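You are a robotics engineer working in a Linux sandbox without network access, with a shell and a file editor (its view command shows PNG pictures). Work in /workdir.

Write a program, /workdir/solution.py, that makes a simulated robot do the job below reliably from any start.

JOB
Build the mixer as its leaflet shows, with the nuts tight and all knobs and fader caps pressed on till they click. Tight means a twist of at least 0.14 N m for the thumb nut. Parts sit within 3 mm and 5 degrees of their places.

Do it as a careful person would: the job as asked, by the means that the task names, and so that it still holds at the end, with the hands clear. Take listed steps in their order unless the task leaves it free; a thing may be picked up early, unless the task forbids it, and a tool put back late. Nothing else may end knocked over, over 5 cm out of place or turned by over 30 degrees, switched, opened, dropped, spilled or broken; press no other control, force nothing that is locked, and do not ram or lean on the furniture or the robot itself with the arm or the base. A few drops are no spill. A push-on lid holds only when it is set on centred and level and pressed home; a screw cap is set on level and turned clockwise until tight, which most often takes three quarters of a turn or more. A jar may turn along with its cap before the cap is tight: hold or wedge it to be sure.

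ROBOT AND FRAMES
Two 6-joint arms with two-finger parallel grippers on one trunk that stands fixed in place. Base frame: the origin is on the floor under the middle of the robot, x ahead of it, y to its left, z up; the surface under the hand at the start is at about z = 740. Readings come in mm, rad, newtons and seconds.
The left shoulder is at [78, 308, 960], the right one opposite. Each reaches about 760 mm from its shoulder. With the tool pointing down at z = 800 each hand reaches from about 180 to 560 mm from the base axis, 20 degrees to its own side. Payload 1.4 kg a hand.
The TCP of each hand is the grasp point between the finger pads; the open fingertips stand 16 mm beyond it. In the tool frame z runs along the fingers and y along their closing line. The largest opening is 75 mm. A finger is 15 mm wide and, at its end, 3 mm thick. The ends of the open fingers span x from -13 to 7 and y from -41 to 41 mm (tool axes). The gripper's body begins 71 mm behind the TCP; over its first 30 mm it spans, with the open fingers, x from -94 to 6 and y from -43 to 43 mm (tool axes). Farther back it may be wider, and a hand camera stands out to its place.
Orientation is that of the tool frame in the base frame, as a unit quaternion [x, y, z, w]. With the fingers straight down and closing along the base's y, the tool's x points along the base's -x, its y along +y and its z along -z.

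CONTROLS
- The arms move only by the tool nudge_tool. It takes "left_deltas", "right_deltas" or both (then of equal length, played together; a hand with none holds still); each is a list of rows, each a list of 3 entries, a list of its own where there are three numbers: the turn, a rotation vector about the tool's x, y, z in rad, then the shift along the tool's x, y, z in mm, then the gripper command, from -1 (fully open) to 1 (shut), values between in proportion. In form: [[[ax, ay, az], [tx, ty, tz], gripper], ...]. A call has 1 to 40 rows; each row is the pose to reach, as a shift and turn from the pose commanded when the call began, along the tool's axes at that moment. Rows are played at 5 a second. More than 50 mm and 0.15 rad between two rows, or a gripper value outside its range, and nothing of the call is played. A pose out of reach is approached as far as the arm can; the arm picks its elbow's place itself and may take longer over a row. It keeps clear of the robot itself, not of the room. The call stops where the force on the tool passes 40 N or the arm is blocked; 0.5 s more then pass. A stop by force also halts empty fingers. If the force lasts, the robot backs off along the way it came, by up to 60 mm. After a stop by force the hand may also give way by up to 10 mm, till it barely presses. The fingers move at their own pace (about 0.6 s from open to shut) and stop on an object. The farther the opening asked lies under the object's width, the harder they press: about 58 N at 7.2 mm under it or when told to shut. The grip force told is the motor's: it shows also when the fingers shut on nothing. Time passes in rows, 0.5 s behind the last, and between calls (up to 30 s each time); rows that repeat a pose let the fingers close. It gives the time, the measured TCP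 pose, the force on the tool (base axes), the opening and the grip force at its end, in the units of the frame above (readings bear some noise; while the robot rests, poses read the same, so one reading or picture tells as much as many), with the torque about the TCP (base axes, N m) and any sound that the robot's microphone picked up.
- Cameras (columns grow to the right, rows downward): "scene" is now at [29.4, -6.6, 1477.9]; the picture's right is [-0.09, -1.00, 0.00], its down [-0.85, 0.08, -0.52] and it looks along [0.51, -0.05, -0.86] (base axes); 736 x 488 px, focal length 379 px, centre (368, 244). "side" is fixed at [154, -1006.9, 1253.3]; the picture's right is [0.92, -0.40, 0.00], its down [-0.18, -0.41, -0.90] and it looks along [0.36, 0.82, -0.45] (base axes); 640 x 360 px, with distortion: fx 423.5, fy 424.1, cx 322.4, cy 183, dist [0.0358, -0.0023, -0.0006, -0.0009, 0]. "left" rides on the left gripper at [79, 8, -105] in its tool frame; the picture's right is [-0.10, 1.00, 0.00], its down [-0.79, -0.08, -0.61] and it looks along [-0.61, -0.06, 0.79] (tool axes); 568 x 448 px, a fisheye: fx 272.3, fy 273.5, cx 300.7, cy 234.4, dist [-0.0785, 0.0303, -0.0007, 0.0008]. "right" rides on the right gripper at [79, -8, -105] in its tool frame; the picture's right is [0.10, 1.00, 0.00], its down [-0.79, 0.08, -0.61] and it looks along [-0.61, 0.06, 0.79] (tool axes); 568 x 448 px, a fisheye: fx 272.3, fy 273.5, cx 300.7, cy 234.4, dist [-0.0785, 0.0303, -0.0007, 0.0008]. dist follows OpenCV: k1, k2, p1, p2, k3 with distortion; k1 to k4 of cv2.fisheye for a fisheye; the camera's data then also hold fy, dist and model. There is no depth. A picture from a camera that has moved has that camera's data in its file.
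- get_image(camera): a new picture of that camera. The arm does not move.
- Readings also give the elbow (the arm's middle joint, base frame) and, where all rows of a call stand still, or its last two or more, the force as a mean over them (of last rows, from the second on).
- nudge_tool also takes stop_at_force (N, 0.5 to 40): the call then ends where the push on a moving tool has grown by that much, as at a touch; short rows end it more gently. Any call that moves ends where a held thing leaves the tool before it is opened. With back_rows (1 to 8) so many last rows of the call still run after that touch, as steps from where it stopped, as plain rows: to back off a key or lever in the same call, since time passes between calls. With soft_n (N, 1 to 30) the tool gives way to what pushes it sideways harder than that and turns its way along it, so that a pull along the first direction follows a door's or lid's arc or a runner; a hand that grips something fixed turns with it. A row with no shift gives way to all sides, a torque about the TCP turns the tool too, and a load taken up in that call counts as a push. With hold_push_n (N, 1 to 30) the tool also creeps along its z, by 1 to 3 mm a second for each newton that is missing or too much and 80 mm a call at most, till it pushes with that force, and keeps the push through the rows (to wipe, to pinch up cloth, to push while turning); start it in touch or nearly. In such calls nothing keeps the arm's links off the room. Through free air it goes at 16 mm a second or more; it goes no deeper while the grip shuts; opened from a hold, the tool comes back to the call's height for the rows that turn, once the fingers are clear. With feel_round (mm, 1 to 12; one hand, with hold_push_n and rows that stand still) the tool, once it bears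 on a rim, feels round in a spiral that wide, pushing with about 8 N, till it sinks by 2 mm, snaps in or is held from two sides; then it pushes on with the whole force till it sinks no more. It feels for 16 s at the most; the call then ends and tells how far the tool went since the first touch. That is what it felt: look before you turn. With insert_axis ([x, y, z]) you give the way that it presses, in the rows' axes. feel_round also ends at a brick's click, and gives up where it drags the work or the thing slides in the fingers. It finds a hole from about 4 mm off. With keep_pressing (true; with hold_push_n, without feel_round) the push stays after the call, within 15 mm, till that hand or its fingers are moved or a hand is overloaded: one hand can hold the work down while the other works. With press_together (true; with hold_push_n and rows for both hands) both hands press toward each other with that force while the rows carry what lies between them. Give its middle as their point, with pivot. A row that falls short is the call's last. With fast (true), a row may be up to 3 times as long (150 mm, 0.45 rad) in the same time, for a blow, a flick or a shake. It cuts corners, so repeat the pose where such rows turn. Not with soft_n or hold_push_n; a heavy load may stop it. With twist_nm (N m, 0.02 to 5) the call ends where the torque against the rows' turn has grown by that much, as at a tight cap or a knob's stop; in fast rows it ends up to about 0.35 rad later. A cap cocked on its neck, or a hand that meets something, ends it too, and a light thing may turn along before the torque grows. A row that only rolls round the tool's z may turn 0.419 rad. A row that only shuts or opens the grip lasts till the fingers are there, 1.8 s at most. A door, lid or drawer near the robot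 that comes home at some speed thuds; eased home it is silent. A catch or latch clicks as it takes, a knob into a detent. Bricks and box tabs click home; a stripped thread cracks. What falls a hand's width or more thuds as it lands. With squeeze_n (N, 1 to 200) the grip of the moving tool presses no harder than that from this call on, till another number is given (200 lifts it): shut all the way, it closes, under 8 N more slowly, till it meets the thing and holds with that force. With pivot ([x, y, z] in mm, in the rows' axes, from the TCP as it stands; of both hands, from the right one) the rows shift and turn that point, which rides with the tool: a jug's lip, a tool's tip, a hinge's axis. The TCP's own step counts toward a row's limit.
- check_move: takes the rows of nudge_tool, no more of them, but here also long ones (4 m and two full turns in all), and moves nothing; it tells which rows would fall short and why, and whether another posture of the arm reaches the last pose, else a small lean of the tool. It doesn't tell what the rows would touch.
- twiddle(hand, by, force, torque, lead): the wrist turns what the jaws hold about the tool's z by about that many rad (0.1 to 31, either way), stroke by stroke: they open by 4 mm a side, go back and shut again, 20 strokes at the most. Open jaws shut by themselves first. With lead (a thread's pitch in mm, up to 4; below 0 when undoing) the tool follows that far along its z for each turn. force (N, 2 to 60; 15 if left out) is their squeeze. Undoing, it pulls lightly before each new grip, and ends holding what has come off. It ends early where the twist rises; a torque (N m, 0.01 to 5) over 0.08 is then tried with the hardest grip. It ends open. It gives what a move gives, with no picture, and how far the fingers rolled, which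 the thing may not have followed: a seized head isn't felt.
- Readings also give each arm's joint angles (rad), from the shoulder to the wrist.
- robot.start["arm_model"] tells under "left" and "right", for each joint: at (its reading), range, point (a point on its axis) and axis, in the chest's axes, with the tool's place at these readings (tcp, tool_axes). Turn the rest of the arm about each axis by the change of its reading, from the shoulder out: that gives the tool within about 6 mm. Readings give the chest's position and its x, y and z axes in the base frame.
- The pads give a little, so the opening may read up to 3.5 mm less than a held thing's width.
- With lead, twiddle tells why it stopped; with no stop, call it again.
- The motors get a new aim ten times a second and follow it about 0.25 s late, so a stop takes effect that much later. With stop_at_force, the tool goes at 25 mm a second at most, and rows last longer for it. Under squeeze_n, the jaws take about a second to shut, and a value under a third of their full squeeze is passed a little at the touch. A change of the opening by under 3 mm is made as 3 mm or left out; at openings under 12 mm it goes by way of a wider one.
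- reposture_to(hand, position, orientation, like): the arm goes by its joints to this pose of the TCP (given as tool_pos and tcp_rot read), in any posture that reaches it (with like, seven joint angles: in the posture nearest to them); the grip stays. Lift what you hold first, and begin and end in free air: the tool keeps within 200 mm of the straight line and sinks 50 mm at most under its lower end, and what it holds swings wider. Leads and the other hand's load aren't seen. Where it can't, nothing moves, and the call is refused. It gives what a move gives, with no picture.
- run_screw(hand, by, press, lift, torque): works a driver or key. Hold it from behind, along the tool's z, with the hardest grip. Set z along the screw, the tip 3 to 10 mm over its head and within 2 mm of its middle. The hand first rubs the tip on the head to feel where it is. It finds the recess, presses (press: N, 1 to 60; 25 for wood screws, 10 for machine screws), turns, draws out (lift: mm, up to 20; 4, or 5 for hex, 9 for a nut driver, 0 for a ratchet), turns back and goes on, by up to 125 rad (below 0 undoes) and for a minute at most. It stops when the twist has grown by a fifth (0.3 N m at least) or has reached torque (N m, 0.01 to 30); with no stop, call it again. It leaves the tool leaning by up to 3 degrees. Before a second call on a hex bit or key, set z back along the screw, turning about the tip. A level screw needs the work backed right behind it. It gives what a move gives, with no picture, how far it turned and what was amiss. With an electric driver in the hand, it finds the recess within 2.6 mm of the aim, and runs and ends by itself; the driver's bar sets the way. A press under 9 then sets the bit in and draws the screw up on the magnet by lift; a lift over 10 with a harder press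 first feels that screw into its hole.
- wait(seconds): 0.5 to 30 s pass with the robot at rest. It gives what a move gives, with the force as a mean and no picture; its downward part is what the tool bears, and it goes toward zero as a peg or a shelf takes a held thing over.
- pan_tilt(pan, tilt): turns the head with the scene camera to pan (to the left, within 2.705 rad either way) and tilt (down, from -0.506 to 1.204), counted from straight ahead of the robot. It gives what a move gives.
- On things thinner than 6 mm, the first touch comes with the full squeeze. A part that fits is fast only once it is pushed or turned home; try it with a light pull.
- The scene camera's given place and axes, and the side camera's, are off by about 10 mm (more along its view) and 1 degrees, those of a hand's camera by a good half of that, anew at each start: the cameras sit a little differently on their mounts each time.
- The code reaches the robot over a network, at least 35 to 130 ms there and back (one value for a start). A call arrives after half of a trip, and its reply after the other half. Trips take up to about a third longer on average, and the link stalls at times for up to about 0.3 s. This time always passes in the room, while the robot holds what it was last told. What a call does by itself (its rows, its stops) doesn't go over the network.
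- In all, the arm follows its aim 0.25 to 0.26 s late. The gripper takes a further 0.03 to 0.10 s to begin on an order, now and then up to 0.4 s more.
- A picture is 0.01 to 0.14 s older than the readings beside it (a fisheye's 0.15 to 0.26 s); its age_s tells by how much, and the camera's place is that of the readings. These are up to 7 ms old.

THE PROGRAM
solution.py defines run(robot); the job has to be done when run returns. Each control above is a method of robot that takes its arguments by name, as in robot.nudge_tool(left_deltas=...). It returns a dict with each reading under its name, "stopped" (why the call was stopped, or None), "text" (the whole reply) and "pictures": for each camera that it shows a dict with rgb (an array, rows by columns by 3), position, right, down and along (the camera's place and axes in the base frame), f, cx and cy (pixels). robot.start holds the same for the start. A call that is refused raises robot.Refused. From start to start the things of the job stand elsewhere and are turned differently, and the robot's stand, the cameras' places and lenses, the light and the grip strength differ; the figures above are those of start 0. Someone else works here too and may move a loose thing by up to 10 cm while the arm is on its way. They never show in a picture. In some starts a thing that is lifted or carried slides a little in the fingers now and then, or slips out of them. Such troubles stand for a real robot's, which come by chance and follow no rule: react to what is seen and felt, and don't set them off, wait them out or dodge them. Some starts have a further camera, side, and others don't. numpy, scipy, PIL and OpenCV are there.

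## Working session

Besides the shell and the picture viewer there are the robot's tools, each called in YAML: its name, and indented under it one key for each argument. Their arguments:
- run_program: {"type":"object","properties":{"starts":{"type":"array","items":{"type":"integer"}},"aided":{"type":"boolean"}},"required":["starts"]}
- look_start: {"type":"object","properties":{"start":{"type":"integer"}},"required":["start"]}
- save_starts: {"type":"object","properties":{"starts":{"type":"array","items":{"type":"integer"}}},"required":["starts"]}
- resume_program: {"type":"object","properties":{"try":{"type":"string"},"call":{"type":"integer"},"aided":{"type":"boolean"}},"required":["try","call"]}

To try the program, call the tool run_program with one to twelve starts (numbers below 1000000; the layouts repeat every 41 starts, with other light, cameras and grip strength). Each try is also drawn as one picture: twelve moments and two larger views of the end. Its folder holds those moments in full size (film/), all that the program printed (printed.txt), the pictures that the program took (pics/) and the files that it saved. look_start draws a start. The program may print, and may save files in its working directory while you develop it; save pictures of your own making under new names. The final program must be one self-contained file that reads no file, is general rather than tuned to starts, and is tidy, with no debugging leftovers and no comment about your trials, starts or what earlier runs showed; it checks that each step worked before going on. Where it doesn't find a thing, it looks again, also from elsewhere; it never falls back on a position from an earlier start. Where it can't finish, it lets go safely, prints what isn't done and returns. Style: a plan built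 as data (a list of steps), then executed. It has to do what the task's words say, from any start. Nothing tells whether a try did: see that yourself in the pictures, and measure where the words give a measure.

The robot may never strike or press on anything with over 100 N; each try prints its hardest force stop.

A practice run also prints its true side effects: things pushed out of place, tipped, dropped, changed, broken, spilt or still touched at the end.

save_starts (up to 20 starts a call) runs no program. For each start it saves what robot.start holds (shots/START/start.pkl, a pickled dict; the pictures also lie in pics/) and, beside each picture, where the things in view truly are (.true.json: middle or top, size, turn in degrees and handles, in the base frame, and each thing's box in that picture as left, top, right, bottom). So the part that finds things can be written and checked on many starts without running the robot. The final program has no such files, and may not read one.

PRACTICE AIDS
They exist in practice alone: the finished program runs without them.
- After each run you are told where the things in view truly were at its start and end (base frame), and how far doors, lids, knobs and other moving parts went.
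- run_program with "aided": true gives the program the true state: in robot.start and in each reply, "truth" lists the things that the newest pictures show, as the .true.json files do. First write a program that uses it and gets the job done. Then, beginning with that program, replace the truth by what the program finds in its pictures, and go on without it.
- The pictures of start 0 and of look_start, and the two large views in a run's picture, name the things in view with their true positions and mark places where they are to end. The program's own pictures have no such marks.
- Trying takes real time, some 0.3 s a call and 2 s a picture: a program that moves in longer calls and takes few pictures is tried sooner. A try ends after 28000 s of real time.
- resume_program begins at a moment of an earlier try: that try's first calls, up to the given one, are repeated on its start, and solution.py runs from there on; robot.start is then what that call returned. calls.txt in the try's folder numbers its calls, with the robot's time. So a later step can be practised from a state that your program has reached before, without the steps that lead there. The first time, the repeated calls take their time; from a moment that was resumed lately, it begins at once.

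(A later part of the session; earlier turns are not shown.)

```bash
cd /workdir && cat src/g_planning.py
```

```text
# ---------------------------------------------------------------- choosing grips, places and ways

TILTS = np.arange(0, 53, 4) * DEG
STEEPEST_FIT = 33 * DEG  # a hand that leans more cannot see whether a part is over its pin
FACING = -90 * DEG  # the mixer's yaw when its faders are nearest to the robot
CASE_BERTH, PLATE_BERTH = 31.0, 20.0  # a part that stands nearer to one of them cannot be taken
OVER_PARTS, OVER_CASE = 45.0, 104.0  # heights at which the faceplate is carried
WIDTHS = {"nut": (19,), "red": (17,), "blue": (17,), "yellow": (17,), "black": (28,), "cap": (24, 13)}
CARD_WIDTHS = {False: (6, 13), True: (0.4, 4)}  # what the fingers read on a channel card and on the main card
PIN_OPENING = 15.0  # of fingers that are to take a card by a shaft or its lever
FINGER_HEIGHTS = {"nut": 2.8, "cap": 3.5}  # of the fingertips over a part's foot; knobs are held higher


def turned(angles):
    return np.array([pose(about_z(angle)) for angle in angles])


def pinch(tilt, height=0.0):
    """The tool pose that leans towards +x with its fingertips over the origin, their lowest corner at height."""
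    ahead = 6 * max(0, np.tan(tilt - 20 * DEG))
    return hand_pose((ahead, 0, height + 6 * abs(np.sin(tilt))), 0, tilt) @ shift(-1.2, 0, -16)


def hand_points(opening):
    """Points on the outside of the fingers, the gripper's body and its camera, in the tool's frame."""
    zs, *columns = np.array(FINGER)[::-1].T
    points = []
    for z, s in itertools.product((16, 10, 3, -5, -14, -24, -35, -48, -60), SIGNS):
        x0, x1, _, thickness = (np.interp(z, zs, column) for column in columns)
        margin = 0.14 * max(0, -14 - z)
        xs = np.linspace(x0 - margin, x1 + margin, 3 if z > -20 else 5)
        points += [(x, s * (opening / 2 + y), z) for x in xs for y in (0, thickness + margin)]
    points += itertools.product(np.linspace(-97, 9, 7), np.linspace(-46, 46, 7), [-68])
    points += itertools.product([-100], np.linspace(-46, 46, 7), (-66, -84, -102))
    points += itertools.product((-97, -62, -27, 9), (-46, -15, 15, 46), [-150])
    points += [(x, y, z) for x, z in ((66, -115), (80, -104), (93, -94), (112, -119)) for y in (-24, 0, 24)]
    return np.array(points + [(x, 0, -100) for x in (25, 40, 55)], float)


def clearance(poses, opening, relief):
    """How high the hand stays over a relief, for one tool pose or many."""
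    points = hand_points(opening) @ np.swapaxes(poses[..., :3, :3], -1, -2) + poses[..., None, :3, 3]
    return (points[..., 2] - TABLE - relief[cells(points)]).min(-1)


def awkwardness(arm, poses, lift):
    """A cost, in degrees of tilt, for tool poses that are to be left or reached from `lift` mm above."""
    margin = np.minimum(ease(poses, arm.side), ease(shift(z=lift) @ poses, arm.side))
    roll = backward(poses, arm.side)[..., 5]
    costs = 8 * (1 - np.cos(roll - arm.rig.favourite_roll)) + 40 * np.maximum(0.1 - margin, 0)
    return np.where((margin > 0) & (arm.room_aside(poses) > 35), costs, np.inf)


class Grips:
    """Every way in which an arm can hold a small part at T, by tilt, yaw and width, with its cost.

    skews: angles (degrees) at which the fingers may come at a cap's long sides; it turns square as they shut.
    """

    def __init__(self, arm, kind, T, relief, lift, skews=(0,)):
        self.arm, self.widths = arm, WIDTHS[kind]
        if kind == "cap":
            yaws = np.array([(half, half + 90 + skew) for half in (0, 180) for skew in skews])
        else:
            yaws = np.arange(0, 360, 15)[:, None]
        askew = abs((yaws + 45) % 90 - 45) * (kind == "cap")
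        pinches = np.array([pinch(tilt, FINGER_HEIGHTS.get(kind, 5.0)) for tilt in TILTS])
        self.holds = turned(yaws.ravel() * DEG).reshape(*yaws.shape, 4, 4) @ pinches[:, None, None]
        self.openings = np.add(self.widths, 12) + 0.3 * askew
        self.costs = awkwardness(arm, T @ self.holds, lift) + 7 * askew
        for opening in np.unique(self.openings):
            usable = np.isfinite(self.costs) & (self.openings == opening)
            self.costs[usable] += np.where(clearance(T @ self.holds[usable], opening, relief) > 0.5, 0, np.inf)

    def room(self):
        """For each grip on a round part, how far (rad) the hand can turn clockwise from it."""
        usable = np.isfinite(self.costs)
        steps = np.logical_and.accumulate([np.roll(usable, k, 1) for k in range(usable.shape[1])]).sum(0)
        return np.maximum(steps - 1, 0) * 2 * np.pi / usable.shape[1]


# How a part gets to another place. take, leave: the tool's poses in the frames of the two places.
Transfer = collections.namedtuple("Transfer", "cost arm take leave width opening")


def best_transfer(start, end):
    """The cheapest way to take a part with one set of grips and leave it with another."""
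    costs = start.costs.min(1) + end.costs.min(1) + TILTS[:, None] / DEG
    tilt, k = np.unravel_index(costs.argmin(), costs.shape)
    first, last = (grips.costs[tilt, :, k].argmin() for grips in (start, end))
    return Transfer(costs[tilt, k], start.arm, start.holds[tilt, first, k], end.holds[tilt, last, k],
                    start.widths[k], start.openings[first, k])


def face_holds(main):
    """Holds on a card's two faces from above, in which it can be pushed into a slot."""
    return np.array([shift(y=0 if main else -17) @ pose(about_z(90 * DEG)) @ pinch(tilt, 21.5) for tilt in TILTS[4:]])


def pin_holds(main):
    """Holds on a card's shafts and lever, which can be had when it lies flat, and a cost for each."""
    pins = [(y, 53) for y in shaft_rows(main)] + [(FADER_ROW, 50)] * (not main)
    tilts = (-90, -75, -60, -48, -41, 46, 52, 60, 75, 90, 105)
    choices = list(itertools.product(pins, (0, 180), range(-40, 41, 10), tilts))
    holds = [shift(0, *pin) @ hand_pose((0, 0, 0), (half + skew) * DEG, tilt * DEG) @ shift(-1.2, 0, -12.5)
             for pin, half, skew, tilt in choices]
    return np.array(holds), np.array([abs(skew) + abs(y) / 4 for (y, _), _, skew, _ in choices])


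def hold_costs(arm, places, holds, opening, relief, berth=20, lift=40):
    """The cost of each hold on a card at each place; the fingertips may bear on what it lies on."""
    poses = places[:, None] @ holds
    tilts = np.arccos(np.clip(-poses[..., 2, 2], -1, 1)) / DEG
    rows = awkwardness(arm, poses, lift) + np.where(tilts < 63, np.maximum(tilts - 40, 0), np.inf)
    relief = np.maximum(relief, cv2.dilate(relief * (relief > 35) * (relief < TALL), disc(berth)))
    for place, row in zip(places, rows):
        usable = np.isfinite(row)
        row[usable] += np.where(clearance(place @ holds[usable], opening, relief) > -2.5, 0, np.inf)
    return rows


def rim(half, step=14):
    """Points on and within the outline of a rectangle."""
    xs, ys = (np.linspace(-h, h, int(2 * h / step) + 2) for h in half)
    return np.array([(x, y, 0, 1) for x in xs for y in ys
                     if abs(x) == xs[-1] or abs(y) == ys[-1] or x in xs[::4] and y in ys[::4]])


def under(poses, half, image):
    """An image's values under a rectangle, for each of its poses."""
    return image[cells(rim(half) @ np.swapaxes(poses, -1, -2))]


def outside(poses, half, points):
    """How far points lie outside a rectangle, for each of its poses."""
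    local = (np.reshape(points, (-1, 2)) - poses[..., None, :2, 3]) @ poses[..., :2, :2]
    return (abs(local) - half).max(-1)


def glide(start, end, turn):
    """Poses along a straight way on which a thing turns evenly by an angle."""
    way = end[:3, 3] - start[:3, 3]
    parts = np.linspace(0, 1, int(max(norm(way) / 12, abs(turn) / (4 * DEG))) + 2)
    return np.array([pose(about_z(part * turn) @ start[:3, :3], start[:3, 3] + part * way) for part in parts])


def turns_between(start, end):
    short = wrap(yaw_of(end) - yaw_of(start))
    return short, short - np.copysign(2 * np.pi, short)


class Planner:
    """Works out moves on the bench's map."""

    def __init__(self, bench):
        self.bench, self.arms = bench, bench.rig.arms

    def transfer(self, part, goal, lift=25):
        """The best way for either arm to stand a part on another spot."""
        relief, skews = self.bench.obstacles([part]), range(-40, 41, 10)
        transfers = [best_transfer(Grips(arm, part.kind, part.pose, relief, 8, skews),
                                   Grips(arm, part.kind, goal, relief, lift)) for arm in self.arms]
        return min(transfers, key=lambda transfer: transfer.cost)

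    def righting(self, part, wanted=0):
        """The transfer and the spot for a toppled part's next move.

        The hand leans one way to take it and the other way to leave it, which turns it by most of a quarter turn.
        If that cannot be done where it lies, it is only moved to a handier spot.
        """
        corners, spots, relief = corners_of(part.solids), self.spots(part)[:120:10], self.bench.obstacles([part])
        middle, opening, relief = corners[:, 2].max() / 2 * UP, np.ptp(corners, axis=0).max() + 14, 1.3 * relief
        leaning = np.array([hand_pose((0, 0, 0), 0, tilt * DEG) @ shift(-1.2, 0, -14) for tilt in range(-36, 49, 6)])
        hands = turned(np.arange(0, 360, 15) * DEG)[:, None] @ leaning
        takes = shift(*middle) @ hands[::6 if part.has_sides else 1].reshape(-1, 4, 4)
        ups = leaning[:, 2, :3] @ takes[:, :3, :3].swapaxes(1, 2)  # what will point up, by take and leaving tilt
        angles = np.arccos(np.clip(ups @ rotation([0, part.lie * 90 * DEG, 0]) @ UP, -1, 1)) / DEG
        leans = np.maximum(abs(wrap(angles, 90)), part.has_sides * 90 * abs(ups[..., 1]))
        turning, options = np.where(leans < 20, leans + 3 * abs(angles - 90 * wanted), np.inf), []
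        for arm in self.arms:
            taking = hold_costs(arm, part.pose[None], takes, opening, relief, 4, 8)[0]
            leaving = hold_costs(arm, np.array(spots), shift(z=7) @ hands.reshape(-1, 4, 4), opening,
                                 cv2.dilate(relief, disc(10)), 4, 25).reshape(-1, len(leaning))
            leaving += self.bench.chance.uniform(0, 10, (len(leaving), 1))
            costs = taking[:, None] + turning + leaving.min(0)
            k, tilt = np.unravel_index(costs.argmin(), costs.shape)
            spot, yaw = divmod(leaving[:, tilt].argmin(), len(hands))
            leave = shift(z=((middle - corners) @ ups[k, tilt]).max()) @ hands[yaw, tilt]
            width = np.ptp(corners @ takes[k, :3, 1])
            options.append((Transfer(costs[k, tilt], arm, takes[k], leave, width, opening), spots[spot]))
        return min(options, key=lambda option: option[0].cost)

    def seat_grips(self, arm, seat, relief):
        """The grips with which an arm can put a part on its seat and, if it is a nut, begin to turn it."""
        grips = Grips(arm, seat.kind, self.bench.place("case") @ seat.home, relief, 30)
        if seat.kind == "nut":
            grips.costs = np.where(grips.room() > 0.7, grips.costs - 5 * np.minimum(grips.room(), 2), np.inf)
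        # Looking in over a corner, the camera sees too little of the faceplate past the fingers.
        grips.costs += 60 * np.maximum(np.cross(UP, grips.holds[..., :3, 1]) @ seat.home[:3, 3] / 135 - 0.5, 0)
        grips.costs[TILTS > STEEPEST_FIT] = np.inf
        return grips

    def fitting(self, seat):
        """The loose part that is easiest to put on a seat, and its transfer."""
        ends = [self.seat_grips(arm, seat, self.bench.obstacles()) for arm in self.arms]
        options = [(part, best_transfer(Grips(end.arm, part.kind, part.pose, self.bench.obstacles([part]), 8), end))
                   for part in self.bench.likely_parts(seat.kind) for end in ends]
        return min(options, key=lambda option: option[1].cost)

    def stroke(self, seat):
        """The arm, the hold and the angle of the clockwise stroke that runs a nut down soonest."""
        home, relief, options = self.bench.place("case") @ seat.home, self.bench.obstacles(), []
        relief[norm(GRID - home[:2, 3], axis=-1) < 16] = PLATE_TOP
        for arm in self.arms:
            grips = Grips(arm, "nut", home, relief, 30)
            for tilt, holds, room in zip(TILTS, grips.holds, grips.room()):
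                options.append((min(room.max(), 4) - 2 * tilt, arm, holds[room.argmax(), 0], room.max()))
        _, arm, hold, angle = max(options, key=lambda option: option[0] + 9 * (option[3] > 0.5))
        if angle < 0.5:
            raise Trouble("there is no room to turn the nut")
        return arm, hold, angle

    def poke(self, top):
        """The arm and the pose of shut fingers that press most squarely on a place on the mixer."""
        holds = turned(np.arange(0, 360, 15) * DEG) @ np.array([pinch(tilt) for tilt in TILTS])[:, None]
        poses = self.bench.place("case") @ top @ holds
        costs = np.array([awkwardness(arm, poses, 30) + TILTS[:, None] / DEG for arm in self.arms])
        arm, tilt, yaw = np.unravel_index(costs.argmin(), costs.shape)
        return self.arms[arm], holds[tilt, yaw]

    def rake(self, part, arms):
        """The arm and the poses with which shut fingers, laid on their side, bear on a far part and slide it in."""
        corners, relief = corners_of(part.solids), self.bench.obstacles([part])
        wide = cv2.dilate(relief, disc(14))
        choices = range(10, -9, -2), (0, 12, -12, 24, -24), range(50, 67, 2), (98, -98, 90, -90), arms
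        for beyond, aside, tilt, roll, arm in itertools.product(*choices):
            start = on_table(*part.place, arm.bearing(part.place) + aside * DEG)
            far_edge = apply(inv(start) @ part.pose, corners)[:, 0].max()
            tips = hand_pose((far_edge + beyond, 0, corners[:, 2].max()), 0, tilt * DEG)
            hold = tips @ pose(about_z(roll * DEG), (0, 0, -16))
            way = np.array([start @ shift(-back) for back in range(0, 50, 8)])
            reached = ease(way @ hold, arm.side).min() > 0
            if reached and clearance(way @ hold, 0, relief).min() > 2 and not wide[cells(way[:, :3, 3])].any():
                return arm, way @ hold
        raise Trouble(f"the {part.kind} part is out of reach")

    def spot_for(self, arm):
        """A free place on the table where a hand can stand the part that it holds."""
        held, relief = arm.pose @ arm.load.pose, self.bench.obstacles()
        for spot in self.spots(Part(arm.load.kind, held)):
            places = spot @ turned(np.arange(0, 360, 15) * DEG)
            poses = places @ inv(arm.load.pose)
            free = clearance(shift(z=4) @ poses, arm.opening + 14, relief) > 0
            costs = np.where(free, awkwardness(arm, poses, 25), np.inf)
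            if np.isfinite(costs.min()):
                return places[costs.argmin()]
        raise Trouble(f"there is no room to put the {arm.load.kind} part down")

    def low_way(self, arm, goal):
        """The way on which a hand takes its part to a goal no higher than it must, so that a slip does little harm."""
        way, relief = np.array(arm.way_to(goal, 0, 18)[:-1]), self.bench.obstacles()
        feet = (way @ arm.load.pose)[:, :3, 3]
        below = np.maximum(cv2.dilate(relief, disc(22))[cells(feet)], 18)
        lifts = 8 - np.minimum(feet[:, 2] - TABLE - below, clearance(way, arm.opening, cv2.dilate(relief, disc(6))))
        heights = np.minimum(way[:, 2, 3] - TABLE + np.maximum(lifts, 0), CRUISE)
        heights = np.lib.stride_tricks.sliding_window_view(np.pad(heights, 1), 3).max(1)
        return [arm.raised(T, height) for T, height in zip(way, heights)] + [goal]

    def spots(self, part, keep_clear=lambda places: True):
        """Places on the table where a part can stand well away from all else, handiest first."""
        taken = (self.bench.obstacles([part]) > 0) | ~self.bench.table & ~self.bench.low
        room, inland = (cv2.distanceTransform(mask.astype(np.uint8), cv2.DIST_L2, 5)[::6, ::6] * CELL
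                        for mask in (~taken, self.bench.table))
        places = GRID[::6, ::6]
        reach = np.min([norm(places - ARM_BASE[:2] * [1, arm.side], axis=-1) for arm in self.arms], 0)
        costs = 0.5 * np.maximum(reach, 440) + 0.1 * norm(places - part.place, axis=-1) + 0.15 * inland
        costs += 0.5 * np.maximum(BODY_FRONT + 150 - places[..., 0], 0) - 2 * np.minimum(room, 42)
        good = (room > 27) & (inland > 24) & (reach > 220)
        places, costs = places[good], costs[good]
        costs = np.where(keep_clear(places), costs, np.inf)
        return [on_table(*places[k], FACING) for k in np.argsort(costs) if np.isfinite(costs[k])]

    def in_the_way(self, path, half, margin):
        near = outside(path, half, [part.place for part in self.bench.parts]).reshape(len(path), -1).min(0) < margin
        return [part for part, hit in zip(self.bench.parts, near) if hit]

    def passable(self, path, half, relief, height=0.0):
        """Whether a thing can follow a path; the first bit of it may be as tight as its place is."""
        far = norm((path - path[0])[:, :2] @ [*half, 0, 1], axis=1) > 25
        return (under(path[far], np.add(half, 6), relief) <= height).all()

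    def vacant(self, places, half, margin, relief):
        """Those of a large thing's places that are on the table and leave a margin round it."""
        free = (under(places, np.add(half, margin), relief) == 0).all(-1)
        return places[free & under(places, half, self.bench.table).all(-1)]

    def case_way(self):
        """The path on which the case gets to the handiest free place; None if it stands well enough."""
        bench, relief = self.bench, self.bench.obstacles(["case", "parts"])
        now, places = bench.place("case"), [part.place for part in bench.parts]
        goals = np.array([on_table(x, y, FACING) for x in range(410, 620, 10) for y in range(-90, 91, 10)])
        goals = self.vacant(goals, CASE_HALF, 12, relief)

        def distance(T):
            return np.maximum(T[..., 0, 3], 425) + 0.6 * abs(T[..., 1, 3])

        def overhangs(T):
            return ~under(T, np.subtract(CASE_HALF, 25), bench.table).all(-1)

        def effort(path):
            return len(path) + 6 * len(self.in_the_way(path, CASE_HALF, CASE_BERTH)) + 2 * overhangs(path).sum()

        near = distance(now) < distance(goals).min(initial=np.inf) + (60 if bench.carded else 40)
        if near and abs(wrap(yaw_of(now) - FACING)) < 12 * DEG and not overhangs(now):
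            return None
        clutter = (outside(goals, CASE_HALF, places) < CASE_BERTH).sum(-1)
        for goal in goals[np.argsort(distance(goals) + 5 * clutter)][:40]:
            turns = turns_between(now, goal)
            paths = [glide(now, goal, turns[0])] if abs(turns[0]) < 60 * DEG else []
            if not (paths and self.passable(paths[0], CASE_HALF, relief)):
                paths = []
                pivots = [goal[:3, 3] + (dx, dy, 0) for dx in (0, 25, 50, 75) for dy in (0, -30, 30, -60, 60)]
                for pivot, turn in itertools.product(pivots + [now[:3, 3]], turns):
                    if abs(turn) < 200 * DEG and pivot[0] < 525 and abs(pivot[1]) < 100:
                        first, second = (pose(T[:3, :3], pivot) for T in (now, goal))
                        legs = glide(now, first, 0), glide(first, second, turn), glide(second, goal, 0)
                        paths.append(np.vstack(legs))
            paths = [path for path in paths if self.passable(path, CASE_HALF, relief)]
            if paths:
                return min(paths, key=effort)
        raise Trouble("there is no way for the case")

    def case_grips(self, path):
        """For each arm its tool poses along as much of the path as the two can drag the case in one go."""
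        relief, beyond = self.bench.obstacles(["parts"]), self.bench.obstacles(["parts", "case"])
        closed, handles = self.bench.closed, [(x, -15, PLATE_FOOT + 18) for x in (-HANDLE_X, HANDLE_X)]
        points = handles if closed else [(x, y, PLATE_FOOT + 2.7) for x, y in STUDS]
        tracks = (path @ np.c_[points, np.ones(len(points))].T)[:, :3].transpose(2, 0, 1)
        options = []
        for arm in self.arms:
            yaws = [wrap(yaw_of(path[0]) - FACING, np.pi)] if closed else np.array([0, -15, -30]) * arm.side * DEG
            holds = (turned(yaws) @ np.array([pinch(tilt) for tilt in TILTS])[:, None]).reshape(-1, 4, 4)
            options.append([])
            for track in tracks:
                poses = np.array([shift(*point) for point in track]) @ holds[:, None]
                usable = np.isfinite(awkwardness(arm, poses[:, 0], 25))
                usable &= closed | (clearance(poses[:, 0], 22, relief) > 0)
                usable = usable[:, None] & (ease(poses, arm.side) > 0) & (clearance(poses, 22, beyond) > 0)
                usable = np.logical_and.accumulate(usable, 1).sum(1)
                best = (usable * holds[:, 2, 2] ** 2).argmax()
                options[-1].append(poses[best, :usable[best]])
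        pairs = []
        for left, right in itertools.permutations(range(len(points)), 2):
            span = tracks[left] - tracks[right]
            apart = np.logical_and.accumulate((span[:, 1] > 110) & (norm(span, axis=1) > 200)).sum()
            count = min(apart, len(options[0][left]), len(options[1][right]))
            pairs.append((count, norm(span[0]) - max(tracks[left, 0, 0], tracks[right, 0, 0]), left, right))
        count, _, left, right = max(pairs)
        if count < min(3, len(path)):
            raise Trouble("the case is out of reach")
        return dict(zip(self.arms, (options[0][left][:count], options[1][right][:count])))

    def card_grip(self, main, start, end):
        """The arm and the hold with which a card gets from one place to another."""
        holds = face_holds(main)
        costs = np.array([awkwardness(arm, start @ holds, 65) + awkwardness(arm, end @ holds, 65) + TILTS[4:] / DEG
                          for arm in self.arms])
        if not np.isfinite(costs).any():
            raise Trouble("the card is out of reach")
        arm, hold = np.unravel_index(costs.argmin(), costs.shape)
        return self.arms[arm], holds[hold]

    def card_rests(self, arm, relief):
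        """The poses in which a card can stand on the table near an arm, or lie there on either face."""
        stands = np.array([on_table(x, y * arm.side, yaw * DEG)
                           for x in range(340, 700, 40) for y in range(-20, 700, 40) for yaw in range(0, 360, 20)])
        room = cv2.distanceTransform(((relief == 0) & self.bench.table).astype(np.uint8), cv2.DIST_L2, 5) * CELL
        stands = stands[under(stands, (5, 55), room).min(-1) > 42]
        lying = [stands @ pose(rotation([0, -s * 90 * DEG, 0]), (30 * s, 0, CARD_LYING)) for s in SIGNS]
        return np.vstack([stands, *lying])

    def rest_for_card(self, arm):
        """A free place on the table where a hand can leave the card that it holds."""
        relief = self.bench.obstacles()
        rests = self.card_rests(arm, relief)
        costs = hold_costs(arm, rests, inv(arm.load.pose)[None], arm.opening + 12, relief)[:, 0]
        if not np.isfinite(costs).any():
            raise Trouble("there is no room to put the card down")
        return rests[(costs + self.bench.chance.uniform(0, 5, len(costs))).argmin()]

    def stray_leg(self, end):
        """A stray card's next move on its way to `end`: the arm, the hold, and where it is set down, if it must be.

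        A fallen card is taken by a pin and stood on its foot; if that cannot be done there, it is laid elsewhere first.
        """
        bench, relief, options = self.bench, self.bench.obstacles(["card"]), []
        now, faces, (pins, effort) = bench.stray[None], face_holds(bench.main_is_out), pin_holds(bench.main_is_out)
        for arm in self.arms:
            finish = awkwardness(arm, end @ faces, 65) + TILTS[4:] / DEG
            direct = hold_costs(arm, now, faces, 22, relief, 4, 55)[0] + finish
            options.append((direct.min(), arm, faces[direct.argmin()], None))
            taking, rests = hold_costs(arm, now, pins, PIN_OPENING, relief, 4)[0] + effort, self.card_rests(arm, relief)
            if np.isfinite(direct.min()) or not np.isfinite(taking).any() or len(rests) == 0:
                continue
            holding = hold_costs(arm, rests, pins, PIN_OPENING, relief) + 2 * effort * (rests[:, 2, 2:3] > 0.5)
            by_rest = (hold_costs(arm, rests, faces, 26, relief, lift=55) + finish).min(1)
            for _ in range(2):
                by_rest = np.minimum(by_rest, (holding + effort + (holding + by_rest[:, None]).min(0)).min(1) + 150)
            costs = taking + holding + by_rest[:, None]
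            rest, hold = np.unravel_index(costs.argmin(), costs.shape)
            options.append((costs[rest, hold] + 150, arm, pins[hold], rests[rest]))
        cost, *leg = min(options, key=lambda option: option[0])
        if not np.isfinite(cost):
            raise Trouble("no hand can take the card where it lies")
        return leg

    def plate_leg(self, arm):
        """The plate's next move: the hold, the path over the table and the height at which it is followed."""
        bench = self.bench
        lying, seat, flat = bench.place("plate"), bench.place("case") @ shift(z=PLATE_FOOT), bench.propped is None
        now = on_table(*lying[:2, 3], yaw_of(lying))
        ends = list(itertools.product((-HANDLE_X, HANDLE_X), SIGNS))
        lifts = np.array([shift(x, 32 * s) @ pose(about_z(-s * 90 * DEG)) @ pinch(tilt, 5)
                          for x, s in ends for tilt in TILTS[:11]])
        drags = np.array([shift(x, 22 * s, HANDLE_Z) @ pose(rotation([0, lean * DEG, 0]) @ about_z(-s * 90 * DEG))
                          @ hand_pose((0, 0, 0), 0, tilt) @ shift(0, 0, -5)
                          for x, s in ends for lean in range(-50, 51, 10) for tilt in (*TILTS[::2], TILTS[-1])])
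        relief, around_it = bench.obstacles(["plate", "parts"]), bench.obstacles(["plate"])
        lifts_now, drags_now = (awkwardness(arm, lying @ holds, lift) + np.arccos(-holds[:, 2, 2]) / DEG / 2
                                + np.where(clearance(lying @ holds, 28, around_it) > 0, 0, np.inf)
                                for holds, lift in ((lifts, 45), (drags, 5)))
        onto_case = np.where(lifts[:, 0, 3] * arm.side < 0, awkwardness(arm, seat @ lifts, 45), np.inf)
        direct = lifts_now + onto_case
        handy = lifts[np.argsort(direct)[:np.isfinite(direct).sum() * flat]]
        for hold, turn in itertools.product(handy, turns_between(now, seat)):
            path = glide(now, bench.place("case"), turn)
            reached = (ease(shift(z=45) @ path @ hold, arm.side) > 0).all()
            if reached and self.passable(path, PLATE_HALF, relief, OVER_CASE):
                return hold, path, OVER_CASE
        goals = np.array([on_table(x, y * arm.side, yaw * DEG)
                          for x in range(360, 700, 30) for y in range(210, 540, 30) for yaw in range(0, 360, 15)])
        goals = self.vacant(goals, PLATE_HALF, 18, relief)
        clutter = (outside(goals, PLATE_HALF, [part.place for part in bench.parts]) < 28).sum(-1)
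        holding = awkwardness(arm, goals[:, None] @ lifts, 70) + np.arccos(-lifts[:, 2, 2]) / DEG / 2
        by_hold = onto_case
        for _ in range(4):
            by_goal = (holding + by_hold).min(1) + (60 if flat else 600) * clutter + 100
            by_hold = np.minimum(by_hold, (holding + by_goal[:, None]).min(0))
        by_goal += norm(goals[:, :2, 3] - now[:2, 3], axis=1) / 10
        drags, drags_now = (values[np.isfinite(drags_now) & flat] for values in (drags, drags_now))
        dragging = awkwardness(arm, goals[:, None] @ drags, 5) + drags_now + 60
        costs = np.hstack([holding + lifts_now, dragging]) + by_goal[:, None]
        legs, holds = [], np.vstack([lifts, drags])
        for goal, hold in zip(*np.unravel_index(np.argsort(costs, axis=None)[:3000], costs.shape)):
            if not np.isfinite(costs[goal, hold]) or legs and costs[goal, hold] > min(legs)[0]:
                break
            height = (OVER_PARTS if flat else OVER_CASE) if hold < len(lifts) else 0.0
            for turn in turns_between(now, goals[goal]):
                path = glide(now, goals[goal], turn)
                reached = (ease(shift(z=min(height, OVER_PARTS)) @ path @ holds[hold], arm.side) > 0).all()
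                if reached and self.passable(path, PLATE_HALF, relief, 0 if flat else height):
                    swept = 60 * len(self.in_the_way(path, PLATE_HALF, PLATE_BERTH)) + abs(turn) / DEG / 3
                    legs.append((costs[goal, hold] + (0 if height else swept), len(legs), holds[hold], path, height))
        if not legs:
            raise Trouble("there is no way to bring the faceplate within reach")
        return min(legs)[2:]
```

```bash
cd /workdir && cat hx.py t91.py t92.py t90.py top1.py
```

```text
import json,pickle,time,numpy as np
import mixer as M
from mixer import *
np.set_printoptions(precision=2,suppress=True,linewidth=170)
class Log:
    def __init__(s,robot): s.r=robot; s.start=robot.start; s.Refused=robot.Refused; s.f=open('log.jsonl','w'); s.n=0; s.t=0; s.w('start',{},robot.start); s.last=robot.start
    def w(s,n,k,r):
        d={a:b for a,b in r.items() if a not in('pictures','text')}; d['extra']=extra(r)
        s.f.write(json.dumps({'n':s.n,'call':n,'args':{a:(len(b) if a.endswith('deltas') else b) for a,b in k.items()},'r':d},default=lambda o:o.tolist())+'\n'); s.f.flush()
    def __getattr__(s,n):
        def f(**k):
            r=getattr(s.r,n)(**k); s.n+=1; s.w(n,k,r); s.last=r; s.t=r.get('time',s.t); return r
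        return f
def extra(r): return [l[:400] for l in r['text'].split('\n') if l and not l.startswith(('left_','right_','time','chest','head','left joints','right joints','stops so far','stopped in row'))]
def find(r,n): return [t for t in r['truth'] if t['name']==n]
def say(a,t='',goal=None):
    r=a.rig.robot.last; g=gap_between(a.aim,a.reading) if goal is None else gap_between(goal,a.pose)
    print(t,a.name[0],'#%d'%a.rig.robot.n,'p',a.pose[:3,3].round(1),'e',g[3:].round(1),(g[:3]/DEG).round(1),'F',a.force,'op',a.opening,(r.get('stopped') or '')[8:90],*extra(r))
MODELS={'rack':rack_model()+[b for x in RACK_SLOTS for b in card_model(x==22,x,6)]+GROUND,'case':case_model()+GROUND,'plate':plate_model()+GROUND}
def init(rig,st):
    for n,k,off in(('main card','rack',-22),('mixer case','case',0),('faceplate','plate',0)):
        t=find(st,n)[0]; rig.calibration.put(k,on_table(*t['centre'][:2],t['yaw']*DEG)@shift(off))
    for a in rig.arms: a.find_fingers(Picture(st['pictures'][a.name]))
def see(a,k,slide=40,model=None,others=(),pic=None):
    pic=pic or a.picture(); cal=a.rig.calibration; g=inv(a.camera)@cal.place(k)
    f=locate(pic,model or MODELS[k],g,LOOSE,[a.fingers(),*others],slide); X=inv(a.tool_in_camera)@f.pose
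    ok=f.quality>.6 and cal.learn(k,a.reading,a.side,X); W=a.pose@X; d=gap_between(cal.place(k),W)
    print(' see',k,'#%d'%a.rig.robot.n,'q%.2f'%f.quality,len(f.outline),ok,'mis%.0f'%getattr(cal,'misfit',0),'jump',(f.pose@inv(g)@a.tool_in_camera-a.tool_in_camera)[:3,3].round(1),'res',d[3:].round(1),(d[:3]/DEG).round(1))
    return W
def dump(rig,name,**k):
    st=dict(cal=rig.calibration,arms=[{a:b for a,b in vars(x).items() if a!='rig'} for x in rig.arms],k=k); pickle.dump(st,open(f'st_{name}.pkl','wb')); print('DUMP',name,rig.robot.n)
def restore(robot,path):
    st=pickle.load(open(path,'rb')); rig=Rig.__new__(Rig); rig.robot=robot; rig.calibration=st['cal']; rig.arms=[]
    for d in st['arms']: a=Arm.__new__(Arm); vars(a).update(d); a.rig=rig; rig.arms.append(a)
    rig.left,rig.right=rig.arms; return rig,st['k']
def tip(place,yaw,tilt): return hand_pose(place,yaw*DEG,tilt*DEG)@shift(-1,0,-16)
def held(a,model,guess,t='',pic=None,slide=20):
    pic=pic or a.picture(); f=locate(pic,model,a.tool_in_camera@guess,(.1,.1,.1,10,10,10),[a.fingers()],slide); X=inv(a.tool_in_camera)@f.pose; d=untwist(inv(guess)@X)
    print(' held',t,'#%d'%a.rig.robot.n,'q%.2f'%f.quality,len(f.outline),d[3:].round(1),(d[:3]/DEG).round(1),'world lean',(rotation_vector(inv(levelled(a.pose@X))@a.pose@X)/DEG).round(1)); return X,pic
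MODELS['closed']=closed_model()+GROUND
def part_on_table(a,kind,p,yaw=0,slide=30):
    pic=a.picture(); C=a.camera; g=inv(C)@on_table(p[0],p[1],yaw)
    f=locate(pic,PART_MODELS[kind]+GROUND,g,(1e-3,1e-3,.5 if kind=='cap' else 1e-3,30,30,.7),[a.fingers()],slide,roll=0,zoom=0)
    W=C@f.pose; r=W[:3,3]-C[:3,3]; w=C[:3,3]+r*(740-C[2,3])/r[2]
    f=Fit(pic,PART_MODELS[kind]+GROUND,inv(C)@on_table(w[0],w[1],yaw_of(W)),(1e-3,1e-3,.5 if kind=='cap' else 1e-3,30,30,.7),[a.fingers()],spacing=2,reaches=(4,2.5,2)); W=C@f.pose
    print(' part',kind,'#%d'%a.rig.robot.n,'q%.2f'%f.quality,len(f.outline),W[:3,3].round(1),'moved',(W[:2,3]-p[:2]).round(1),'yaw %.1f'%(yaw_of(W)/DEG)); return levelled(W)
def part_held(a,kind,X,pic=None,sp=(.02,.02,.02,3,3,1)):
    pic=pic or a.picture(); f=Fit(pic,PART_MODELS[kind],a.tool_in_camera@X,sp,[a.fingers()],spacing=2,reaches=(6,4,2.5,2)); Y=inv(a.tool_in_camera)@f.pose; d=untwist(inv(X)@Y)
    print(' held',kind,'#%d'%a.rig.robot.n,'q%.2f'%f.quality,len(f.outline),d[3:].round(1),(d[:3]/DEG).round(1)); return Y,pic
def truly(robot,n,near):
    ts=find(robot.last,n); t=min(ts,key=lambda t:norm(np.subtract(t['centre'][:2],near[:2]))) if ts else None; print(' truth',t and {k:v for k,v in t.items() if k not in('name','size','box')})
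import functools,traceback
def trace(robot,cls,names,fmt=None):
    for n in names:
        def wrap_(f,n=n):
            @functools.wraps(f)
            def g(self,*a,**k):
                n0=robot.n
                try: r=f(self,*a,**k)
                except Exception as e: print(f'[{n0}-{robot.n}] {n} RAISED {e!r}'); raise
                print(f'[{n0}-{robot.n}]',n,*[short(x) for x in a],'->',short(r) if r is not None else ''); return r
            return g
        setattr(cls,n,wrap_(getattr(cls,n)))
def short(x):
    if isinstance(x,Arm): return x.name[0].upper()+'(op%.1f)'%x.opening
    if isinstance(x,Part): return '%s(%.0f,%.0f)'%(x.kind,*x.place)+(' lie%d yaw%.0f'%(x.lie,yaw_of(x.pose)/DEG) if x.lie else '')
    if isinstance(x,Transfer): return 'T(%s,%.0f,w%d,tilt%.0f)'%(x.arm.name[0],x.cost,x.width,np.arccos(-x.take[2,2])/DEG)
    if isinstance(x,Load): return x.kind
    if isinstance(x,Seat): return '%s@%d,%d'%(x.kind,*x.home[:2,3])
    if isinstance(x,View): return 'v'+x.arm.name[0]
    if isinstance(x,np.ndarray) and x.shape==(4,4): return '(%.1f,%.1f,%.1f;%.1f)'%(*x[:3,3],yaw_of(x)/DEG)
    if isinstance(x,np.ndarray) and x.ndim==3: return 'path%d>%s'%(len(x),short(x[-1]))
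    if isinstance(x,float): return '%.2f'%x
    if isinstance(x,(tuple,list)): return '['+' '.join(short(y) for y in x)+']'
    return str(x)[:60]
def verbose(robot):
    old=Bench.learn
    def learn(self,view,thing,fit):
        before=self.place(thing); ok=old(self,view,thing,fit); W=view.camera@fit.pose; d=gap_between(self.place(thing),W); j=gap_between(before,self.place(thing))
        if self.table is not None or not ok: print('    see',thing,view.arm.name[0],'#%d'%robot.n,'q%.2f'%fit.quality,len(fit.outline),'' if ok else 'REJECTED','jump',j[3:5].round(1),'res',d[3:].round(1),(d[:3]/DEG).round(1))
        return ok
    Bench.learn=learn
    oc=Rig.call
    def call(self,control,**k):
        r=oc(self,control,**k); e=[x for x in extra(r) if not x.startswith('The grip now')]
        e=[x for x in e if not x.startswith('hardest press')]
        if r.get('stopped') or e: print('    #%d'%robot.n,(r.get('stopped') or '')[:150],*e)
        return r
    Rig.call=call
def keep(w,name):
    pickle.dump(dict(bench={k:v for k,v in vars(w.bench).items() if k!='rig'},arms=[{a:b for a,b in vars(x).items() if a!='rig'} for x in w.rig.arms]),open(f'st_{name}.pkl','wb'))
def revive(cls,robot,path):
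    st=pickle.load(open(path,'rb')); w=cls.__new__(cls); rig=w.rig=Rig.__new__(Rig); rig.robot=robot; rig.clicks=0; rig.favourite_roll=0; rig.setbacks=(Trouble,ValueError,getattr(robot,'Refused',Trouble)); rig.calibration=st['bench']['calibration']; rig.arms=[]
    for d in st['arms']: a=Arm.__new__(Arm); vars(a).update(d); a.rig=rig; rig.arms.append(a)
    rig.left,rig.right=rig.arms; w.bench=Bench(rig); vars(w.bench).update(st['bench']); w.planner=Planner(w.bench); w.wary=False
    for p in w.bench.parts: p.lie=getattr(p,'lie',0)
    for a in rig.arms:
        if not hasattr(a,'table_side'): a.table_side=(GRID[w.bench.table][:,1]*a.side).max()
    return w
import contextlib,sys
@contextlib.contextmanager
def quiet(tail=3):
    with open('out.txt','w',buffering=1) as f, contextlib.redirect_stdout(f):
        try: yield
        except Exception: traceback.print_exc(file=sys.stdout)
    print(''.join(l[:200].rstrip()+'\n' for l in open('out.txt').readlines()[-tail:]))
def record(robot):
    old=View.__init__; f=open('views.pkl','wb'); cnt=[0]
    def init(self,arm):
        old(self,arm); pickle.dump(dict(n=robot.n,name=arm.name,position=robot.last['pictures'][arm.name]['position'],tool=self.tool,tic=arm.tool_in_camera,opening=arm.opening,tint=arm.table_tint,load=arm.load and (arm.load.kind,arm.load.pose),things={k:arm.rig.calibration.place(k) for k in Calibration.THINGS},truth=robot.last.get('truth')),f); f.flush()
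    View.__init__=init

def margins(robot):
    old=Fit.__init__; f=open('q.txt','w',buffering=1); names={'check_card','refit','height_on_pin','take_plate','watch','check_plate','find_part','find_fingers','touch','rest_card','fit_stray'}
    def init(self,*a,**k):
        old(self,*a,**k); fr=sys._getframe(1)
        while fr and fr.f_code.co_name not in names: fr=fr.f_back
        if fr:
            L=fr.f_locals; kind=L.get('kind') or getattr(L.get('seat'),'kind',None) or getattr(L.get('load'),'kind','')
            print(robot.n,fr.f_code.co_name,kind or '-','%.2f'%self.quality,id(L.get('seat'))%9973,file=f)
    Fit.__init__=init
def harness(robot):
    robot=Log(robot); verbose(robot); record(robot); margins(robot)
    trace(robot,Handling,'examine stand_up take rest_card hover pick set_down draw_in drag_case slide_in check_card take_plate lay_plate leave_plate check_plate'.split())
    trace(robot,Assembly,'thread press height_on_pin screw_down free_hands put_back seek_flats play_on_stud'.split())
    oh=Assembly.touch; ot=Assembly.thread; cur=[None]
    def thread(self,arm,seat): cur[0]=seat; return ot(self,arm,seat)
    def touch(self,arm,goal,case):
        r=oh(self,arm,goal,case); off=r[2][:3,3]-cur[0].top[:3,3]; ac=(inv(case)@goal)[:3,1]; print('    held (%.1f,%.1f,%.1f)'%(off@np.cross(ac,UP),off@ac,off[2])); return r
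    Assembly.touch=touch; Assembly.thread=thread
    os_=Bench.survey; ol=Planner.stray_leg; osi=Bench.sight
    def desc(T): return '%s ypr%s'%(apply(T,(0,0,30)).round(1),Rotation.from_matrix(T[:3,:3]).as_euler('ZXY',degrees=True).round(1))
    def leg(self,end):
        arm,h,rest=ol(self,end); T=self.bench.stray@h
        print('LEG #%d'%robot.n,desc(self.bench.stray),arm.name,'y%.0f'%apply(h,(1.2,0,12.5))[1],'dir',h[:3,2].round(2),'tilt%.0f'%(np.arccos(-T[2,2])/DEG),'->',rest is not None and desc(rest)); return arm,h,rest
    def sight(self,view,thing):
        r=osi(self,view,thing)
        if thing=='card': print('    see card #%d'%robot.n,desc(r))
        return r
    Planner.stray_leg=leg; Bench.sight=sight; ocl=Handling.close_on
    def close_on(self,arm,load):
        ocl(self,arm,load)
        if load.kind=='card': print('    grip #%d'%robot.n,arm.opening)
    Handling.close_on=close_on
    def survey(self):
        try: os_(self)
        finally: keep(type('W',(),dict(bench=self,rig=self.rig)),'s%d'%robot.n)
        print('SURVEY #%d'%robot.n,*[k+short(self.place(k)) for k in self.things()],*[short(p) for p in self.parts])
    Bench.survey=survey
    oc=M.carry_out; cnt=[0]
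    def carry_out(work,title,*a):
        print('STEP',title,'#%d t%.0f'%(robot.n,robot.t)); keep(work,str(robot.n)); return oc(work,title,*a)
    M.carry_out=carry_out
    return robot
def go_on(robot,path,title,count=99):
    w=revive(Assembly,robot,path)
    for x in w.rig.arms: x.read(robot.start)
    plan=make_plan(); k=[p[0] for p in plan].index(title)
    for step in plan[k:k+count]:
        if not M.carry_out(w,*step): print('GAVE UP',step[0]); w.free_hands(); break
    else: print('built')
def dropper(robot,columns,stop=False,later=()):
    """Practice only: opens the fingers once per listed column, just after the card is lifted."""
    old=Handling.slide_in; todo=set(columns); rng=np.random.default_rng(int(abs(robot.start['left_tool_pos'][0])*10))
    def slide_in(self,arm,seat):
        col=int(np.argmin(abs(np.array(COLUMNS)-seat[0,3])))
        if col in todo:
            todo.discard(col)
            if col in later:
                way=arm.way_to(arm.raised(self.bench.place('case')@seat@inv(arm.load.pose)),step=15); arm.follow(way[:rng.integers(2,len(way)+1)])
            arm.move(shift(*rng.normal(0,2,2))@arm.pose); arm.load=None; arm.grip(arm.opening+7); print('DROPPED',col,'#%d'%robot.n,arm.pose[:3,3].round())
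            if stop:
                self.free_hands(); self.bench.survey(); keep(self,'drop'); print('KEPT #%d'%robot.n); raise KeyboardInterrupt
            raise Trouble('the card was dropped on purpose')
        return old(self,arm,seat)
    Handling.slide_in=slide_in
def plate_dropper(robot,fracs):
    """Practice only: opens the fingers part way along the faceplate's last path."""
    old=Handling.carry_plate; todo=list(fracs)
    def carry_plate(self,arm,path,height):
        if todo and height==OVER_CASE and norm(gap_between(path[-1],self.bench.place('case'))[3:])<20:
            fr=todo.pop(0); old(self,arm,path[:int(len(path)*fr)],height); arm.load=None; arm.grip(arm.opening+9); arm.move(arm.pose,rest=4)
            print('DROPPED #%d'%robot.n,fr,[(t['centre'],t['yaw'],t.get('tilt')) for t in find(robot.last,'faceplate')]); raise Trouble('the plate was dropped on purpose')
        return old(self,arm,path,height)
    Handling.carry_plate=carry_plate
def fresh(robot,racked=(),carded=(0,1,2,3),closed=False,fitted=()):
    """Practice only: a new Assembly in the middle of an earlier try."""
    pics={}; r=robot.wait(seconds=0.5)
    for n in('left','right'): pics[n]=robot.get_image(camera=n)['pictures'][n]
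    robot.start=dict(r,pictures=pics); w=Assembly(robot); b=w.bench; b.racked,b.carded,b.closed=set(racked),set(carded),closed
    for t in fitted:
        s=[p[2] for p in make_plan() if p[0]==t][0]; s.fast=True; b.fitted.append(s)
    return w
def steps(w,title,count=99):
    plan=make_plan(); k=[p[0] for p in plan].index(title)
    for step in plan[k:k+count]:
        if not M.carry_out(w,*step): print('GAVE UP',step[0]); w.free_hands(); break
    else: print('built')
from dv import *
import sys,re
def photos(runs):
    out=[]
    for run in runs:
        A={r['n']:r for r in allrecords(run)}
        for l in open(rdir(run)+'/out.txt'):
            if l.startswith('PHOTO'):
                _,n,k,lie,x,y,yaw=l.split(); out.append((run,A[int(n)],k,int(lie),on_table(float(x),float(y),float(yaw)*DEG)))
    return out
def crop(v,T,h=45,k=2,text='',fit=None):
    u=v.pixels_of(T[:3,3]+8*UP).round().astype(int); im=v.picture.rgb
    im=cv2.getRectSubPix(im,(2*h+1,2*h+1),tuple(map(float,u))); im=cv2.resize((255*(im/255.)**.75).astype(np.uint8),None,fx=k,fy=k,interpolation=cv2.INTER_CUBIC)
    if fit is not None and hasattr(fit,'outline'):
        for p,g in zip(fit.outline.pixels,fit.found): cv2.circle(im,tuple(np.round((p-u+h+.5)*k-.5).astype(int)),0,(0,255,255) if g else (255,0,255),-1)
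    im=np.ascontiguousarray(im[::-1,::-1])
    for i,t in enumerate(text.split('\n')): cv2.putText(im,t,(2,11+12*i),0,.38,(255,255,255),1)
    return im
def sheet(ims,n=11):
    ims=ims+[0*ims[0]]*(-len(ims)%n); save(np.vstack([np.hstack(ims[i:i+n]) for i in range(0,len(ims),n)]))
if __name__=='__main__':
    P=sorted(photos(sys.argv[1:]),key=lambda p:p[2:4]); sheet([crop(rview(run,r),T,text=f'{k} {lie} #{r["n"]}') for run,r,k,lie,T in P])
from t91 import *
import multiprocessing as mp
def uprights(runs):
    out=[]
    for run in runs:
        A={r['n']:r for r in allrecords(run)}; looks={}
        for l in open(rdir(run)+'/q.txt'):
            w=l.split()
            if w[1]=='find_part': looks[int(w[0])]=w[2]
        for l in open(rdir(run)+'/out.txt'):
            m=re.match(r'\[(\d+)-(\d+)\] pick (\w+)\((-?\d+),(-?\d+)\)',l)
            if m:
                ns=[n for n in looks if int(m[1])<n<=int(m[2])]
                if ns and ns[-1] in A:
                    r=A[ns[-1]]; T=on_table(float(m[4]),float(m[5]))
                    if 'case' in r['things'] and (abs(apply(inv(r['things']['case']),T[:3,3])[:2])<(125,90)).all(): continue
                    if m[3]=='cap': T=on_table(*T[:2,3],np.arctan2(r['tool'][1,1],r['tool'][0,1])-np.pi/2)
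                    out.append((run,r,m[3],0,T))
    return out
def hole(r,z,col): return cylinder(0,0,r,(z,z-0.02),col,flat=True)
def knob(prof,col,vivid=True):
    return [cylinder(0,0,*zip(a,b),ANY,ANY,sides=20) for a,b in zip(prof,prof[1:])]+[hole(3.4,0,ANY)]
RICH={'nut':[cylinder(0,0,6.5,(0,4.4),ANY,ANY),cylinder(0,0,9.6,(4.4,13),ANY,ANY,sides=20),cylinder(0,0,3.1,(13,13.02),ANY,flat=True),hole(3.1,0,ANY)],
 'black':knob(((14,0),(14,15.6),(12.6,18)),0),'cap':[box((-6.6,6.6),(-11.9,11.9),(0,12.4),ANY,ANY),PART_MODELS['cap'][1],box((-1.8,1.8),(-4.5,4.5),(0,-.02),ANY,flat=True)]}
for k in('red','blue','yellow'): RICH[k]=knob(KNOB,0)
def lying(solids,lie):
    T=pose(rotation([0,lie*90*DEG,0])); c=apply(T,corners_of(solids)); T[:3,3]=-(c[:,0].min()+c[:,0].max())/2,0,-c[:,2].min(); return [s.at(T) for s in solids]
def trial(v,kind,T,models=RICH):
    out=[]; C=inv(v.camera)
    for lie in range(3):
        S=lying(models[kind],lie)+GROUND; yaws=range(0,360,30) if lie==1 or kind=='cap' else [0]; fs=[]
        for y in yaws:
            g=C@T@pose(about_z(y*DEG)); sp=(1e-3,1e-3,.5 if len(yaws)>1 else 1e-3,20,20,4)
            fs+=[Fit(v.picture,S,g,sp,[v.fingers],s,reaches=(5,3,2,2),spacing=2.) for s in likely_poses(v.picture,S,g,[v.fingers],28,0,0,1)]
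        fs=[f for f in fs if hasattr(f,'found')]
        out.append(max(fs,key=score) if fs else None)
    return out
def score(f): return (f.found.sum()-1.5*(~f.found).sum()) if f else -99
def one(p):
    run,r,k,lie,T=p; v=rview(run,r); T=on_table(*T[:2,3]+(3,-2),1.); fs=trial(v,k,T); s=[score(f) for f in fs]; b=int(np.argmax(s))
    return k,lie,s,wrap(yaw_of(v.camera@fs[1].pose)-yaw_of(p[4]))/DEG,crop(v,T,text='%s %d>%d\n%d %d %d'%(k,lie,b,*s),fit=fs[b])
if __name__=='__main__':
    import time; t=time.time()
    P=photos(['069_start96','069_start100'])+uprights([x.split('/')[-1] for x in glob.glob('runs/063_*')])
    with mp.Pool(4) as pool: R=pool.map(one,P)
    print(len(P),time.time()-t)
    for k in RICH:
        for lie in range(3):
            rs=[r for r in R if r[0]==k and r[1]==lie]
            if rs: print(k,lie,np.bincount([np.argmax(r[2]) for r in rs],minlength=3),'margins',sorted(int(r[2][lie]-max(np.delete(r[2],lie))) for r in rs)[:6],[int(r[3]) for r in rs] if lie==1 else '')
    sheet([r[4] for r in R if np.argmax(r[2])!=r[1]][:55])
import glob,re,sys
from hx import *
from ob import state
def states():
    for f in sorted(glob.glob('runs/06[35]_*/out.txt')+glob.glob('runs/059_*/out.txt')):
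        m=re.search(r'STEP card of channel 2 #(\d+)',open(f).read())
        if m: yield f.split('/')[1],state(f.split('/')[1],m.group(1))
def drops(b,rng,n):
    rel=b.relief(b.scene()); pts=np.array([(0,y,z) for y in range(-80,81,8) for z in (0,12,24,37)]+[(0,y,58) for y in (52,14,-38)],float)
    out=[]
    while len(out)<n:
        R=b.place('rack'); c=(R@shift(rng.choice([-66,-22,22,66])))[:2,3]; c=c+rng.uniform(0,.6)**2*(b.place('case')[:2,3]-c)+rng.normal(0,35,2)
        s=rng.choice([-1,1]); T=on_table(*c,yaw_of(R)+rng.normal(0,.45))@pose(rotation([0,-s*90*DEG,0]),(25*s,0,0))
        P=apply(T,pts); m=apply(T,(0,-5,24)); h=rel[cells(P)]
        if h.max()>200: continue
        A=np.c_[P[:,:2]-m[:2],np.ones(len(P))]; x,y,z=linprog((0,0,1),-A,-(h+3+3*(h==0)),bounds=(None,None)).x
        if np.hypot(x,y)>.9: continue
        out.append(shift(*m+z*UP)@pose(rotation(np.arctan([y,-x,0])))@shift(*-m)@T)
    return out
def edge_holds(main,skews=(0,),ys=None):
    ch=list(itertools.product(ys or ([0,20,-15] if main else [-18,-56]),(0,180),SIGNS,skews,range(-36,53,8)))
    return np.array([shift(0,y,19)@pose(rotation([0,s*90*DEG,0]))@pose(about_z((90+half+sk)*DEG),(0,0,-CARD_LYING))@pinch(t*DEG,0.5) for y,half,s,sk,t in ch])
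if __name__=='__main__':
  rng=np.random.default_rng(0); tot=[]
  for name,w in states():
    b=w.bench; b.racked-={1}; rel=b.obstacles(['card']); pins,eff=pin_holds(False); res=[]
    for T in drops(b,rng,30):
        r=[any(np.isfinite(hold_costs(a,T[None],H,op,rel,4)).any() for a in w.rig.arms) for H,op in((pins,PIN_OPENING),(edge_holds(False),54),(edge_holds(False,(-24,-12,0,12,24)),58))]
        res.append(r+[r[0]|r[1],r[0]|r[2],apply(T,(0,0,24))[2]-TABLE<9])
    tot+=res; print(name,b.place('rack')[:2,3].round(),np.mean(res,0).round(2),flush=True)
  tot=np.array(tot); print(tot.mean(0),tot[tot[:,-1]].mean(0))
import sys; sys.path.insert(0,'/workdir')
from hx import *
def lie_over(w,part):
    """Practice only: lays a part one quarter turn further over, by dead reckoning."""
    t,spot=w.planner.righting(part,part.lie+1); print('TOPPLE',short(part),part.lie,t.cost,short(spot))
    if t.cost>250: return None
    w.park(w.rig.other(t.arm))
    if part.lie==0: w.look_for(t.arm,part,part.pose@t.take,t.opening)
    else: t.arm.travel(t.arm.within_reach(shift(z=45)@part.pose@t.take),t.opening)
    R=(spot@t.leave@inv(t.take))[:3,:3]@rotation([0,part.lie*90*DEG,0])
    w.take(part,t); w.set_down(t.arm,spot); new=w.bench.parts[-1]; new.lie=part.lie+1
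    new.pose=on_table(*spot[:2,3],np.arctan2(R[1,2],R[0,2]) if new.lie==1 else np.arctan2(R[1,1],R[0,1])-np.pi/2)
    return new,t.arm
def photos(w,arm,part,rng,n=5):
    out=part.place-ARM_BASE[:2]*[1,arm.side]; k=0
    for _ in range(40):
        T=on_table(*part.place+rng.normal(0,4,2),np.arctan2(out[1],out[0])+rng.uniform(-1.5,1.5))@shift(z=45)@pinch(rng.choice([-30,0,0,12,24,32,44])*DEG,4)
        if ease(T,arm.side)>0 and arm.room_aside(T)>35 and clearance(T,30,w.bench.obstacles())>8:
            arm.travel(T,30); View(arm); print('PHOTO',w.rig.robot.n,part.kind,part.lie,*part.place.round(1),round(yaw_of(part.pose)/DEG)); k+=1
            if k==n: break
def run(robot):
  with quiet(1):
    robot=harness(robot); w=Assembly(robot); w.bench.survey(); rng=np.random.default_rng(int(robot.start['left_tool_pos'][0]*10))
    for kind in ('nut','red','cap','black','yellow','blue','nut','cap'):
        try:
            ps=[p for p in w.bench.parts if p.kind==kind and not p.lie and p.weight>.5]
            p=min(ps,key=lambda p:w.planner.righting(p,1)[0].cost)
            for stage in range(2):
                r=lie_over(w,p)
                if r is None: break
                p,arm=r; photos(w,arm,p,rng,4 if stage==0 else 3)
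                if stage==0 and rng.random()<.4: break
        except w.rig.setbacks as e: print('TROUBLE',kind,e); w.free_hands()
    w.free_hands(); print('FINAL',[(p.kind,p.lie,*p.place.round()) for p in w.bench.parts]); w.bench.survey(); keep(w,'end'); print('END',robot.n)
```

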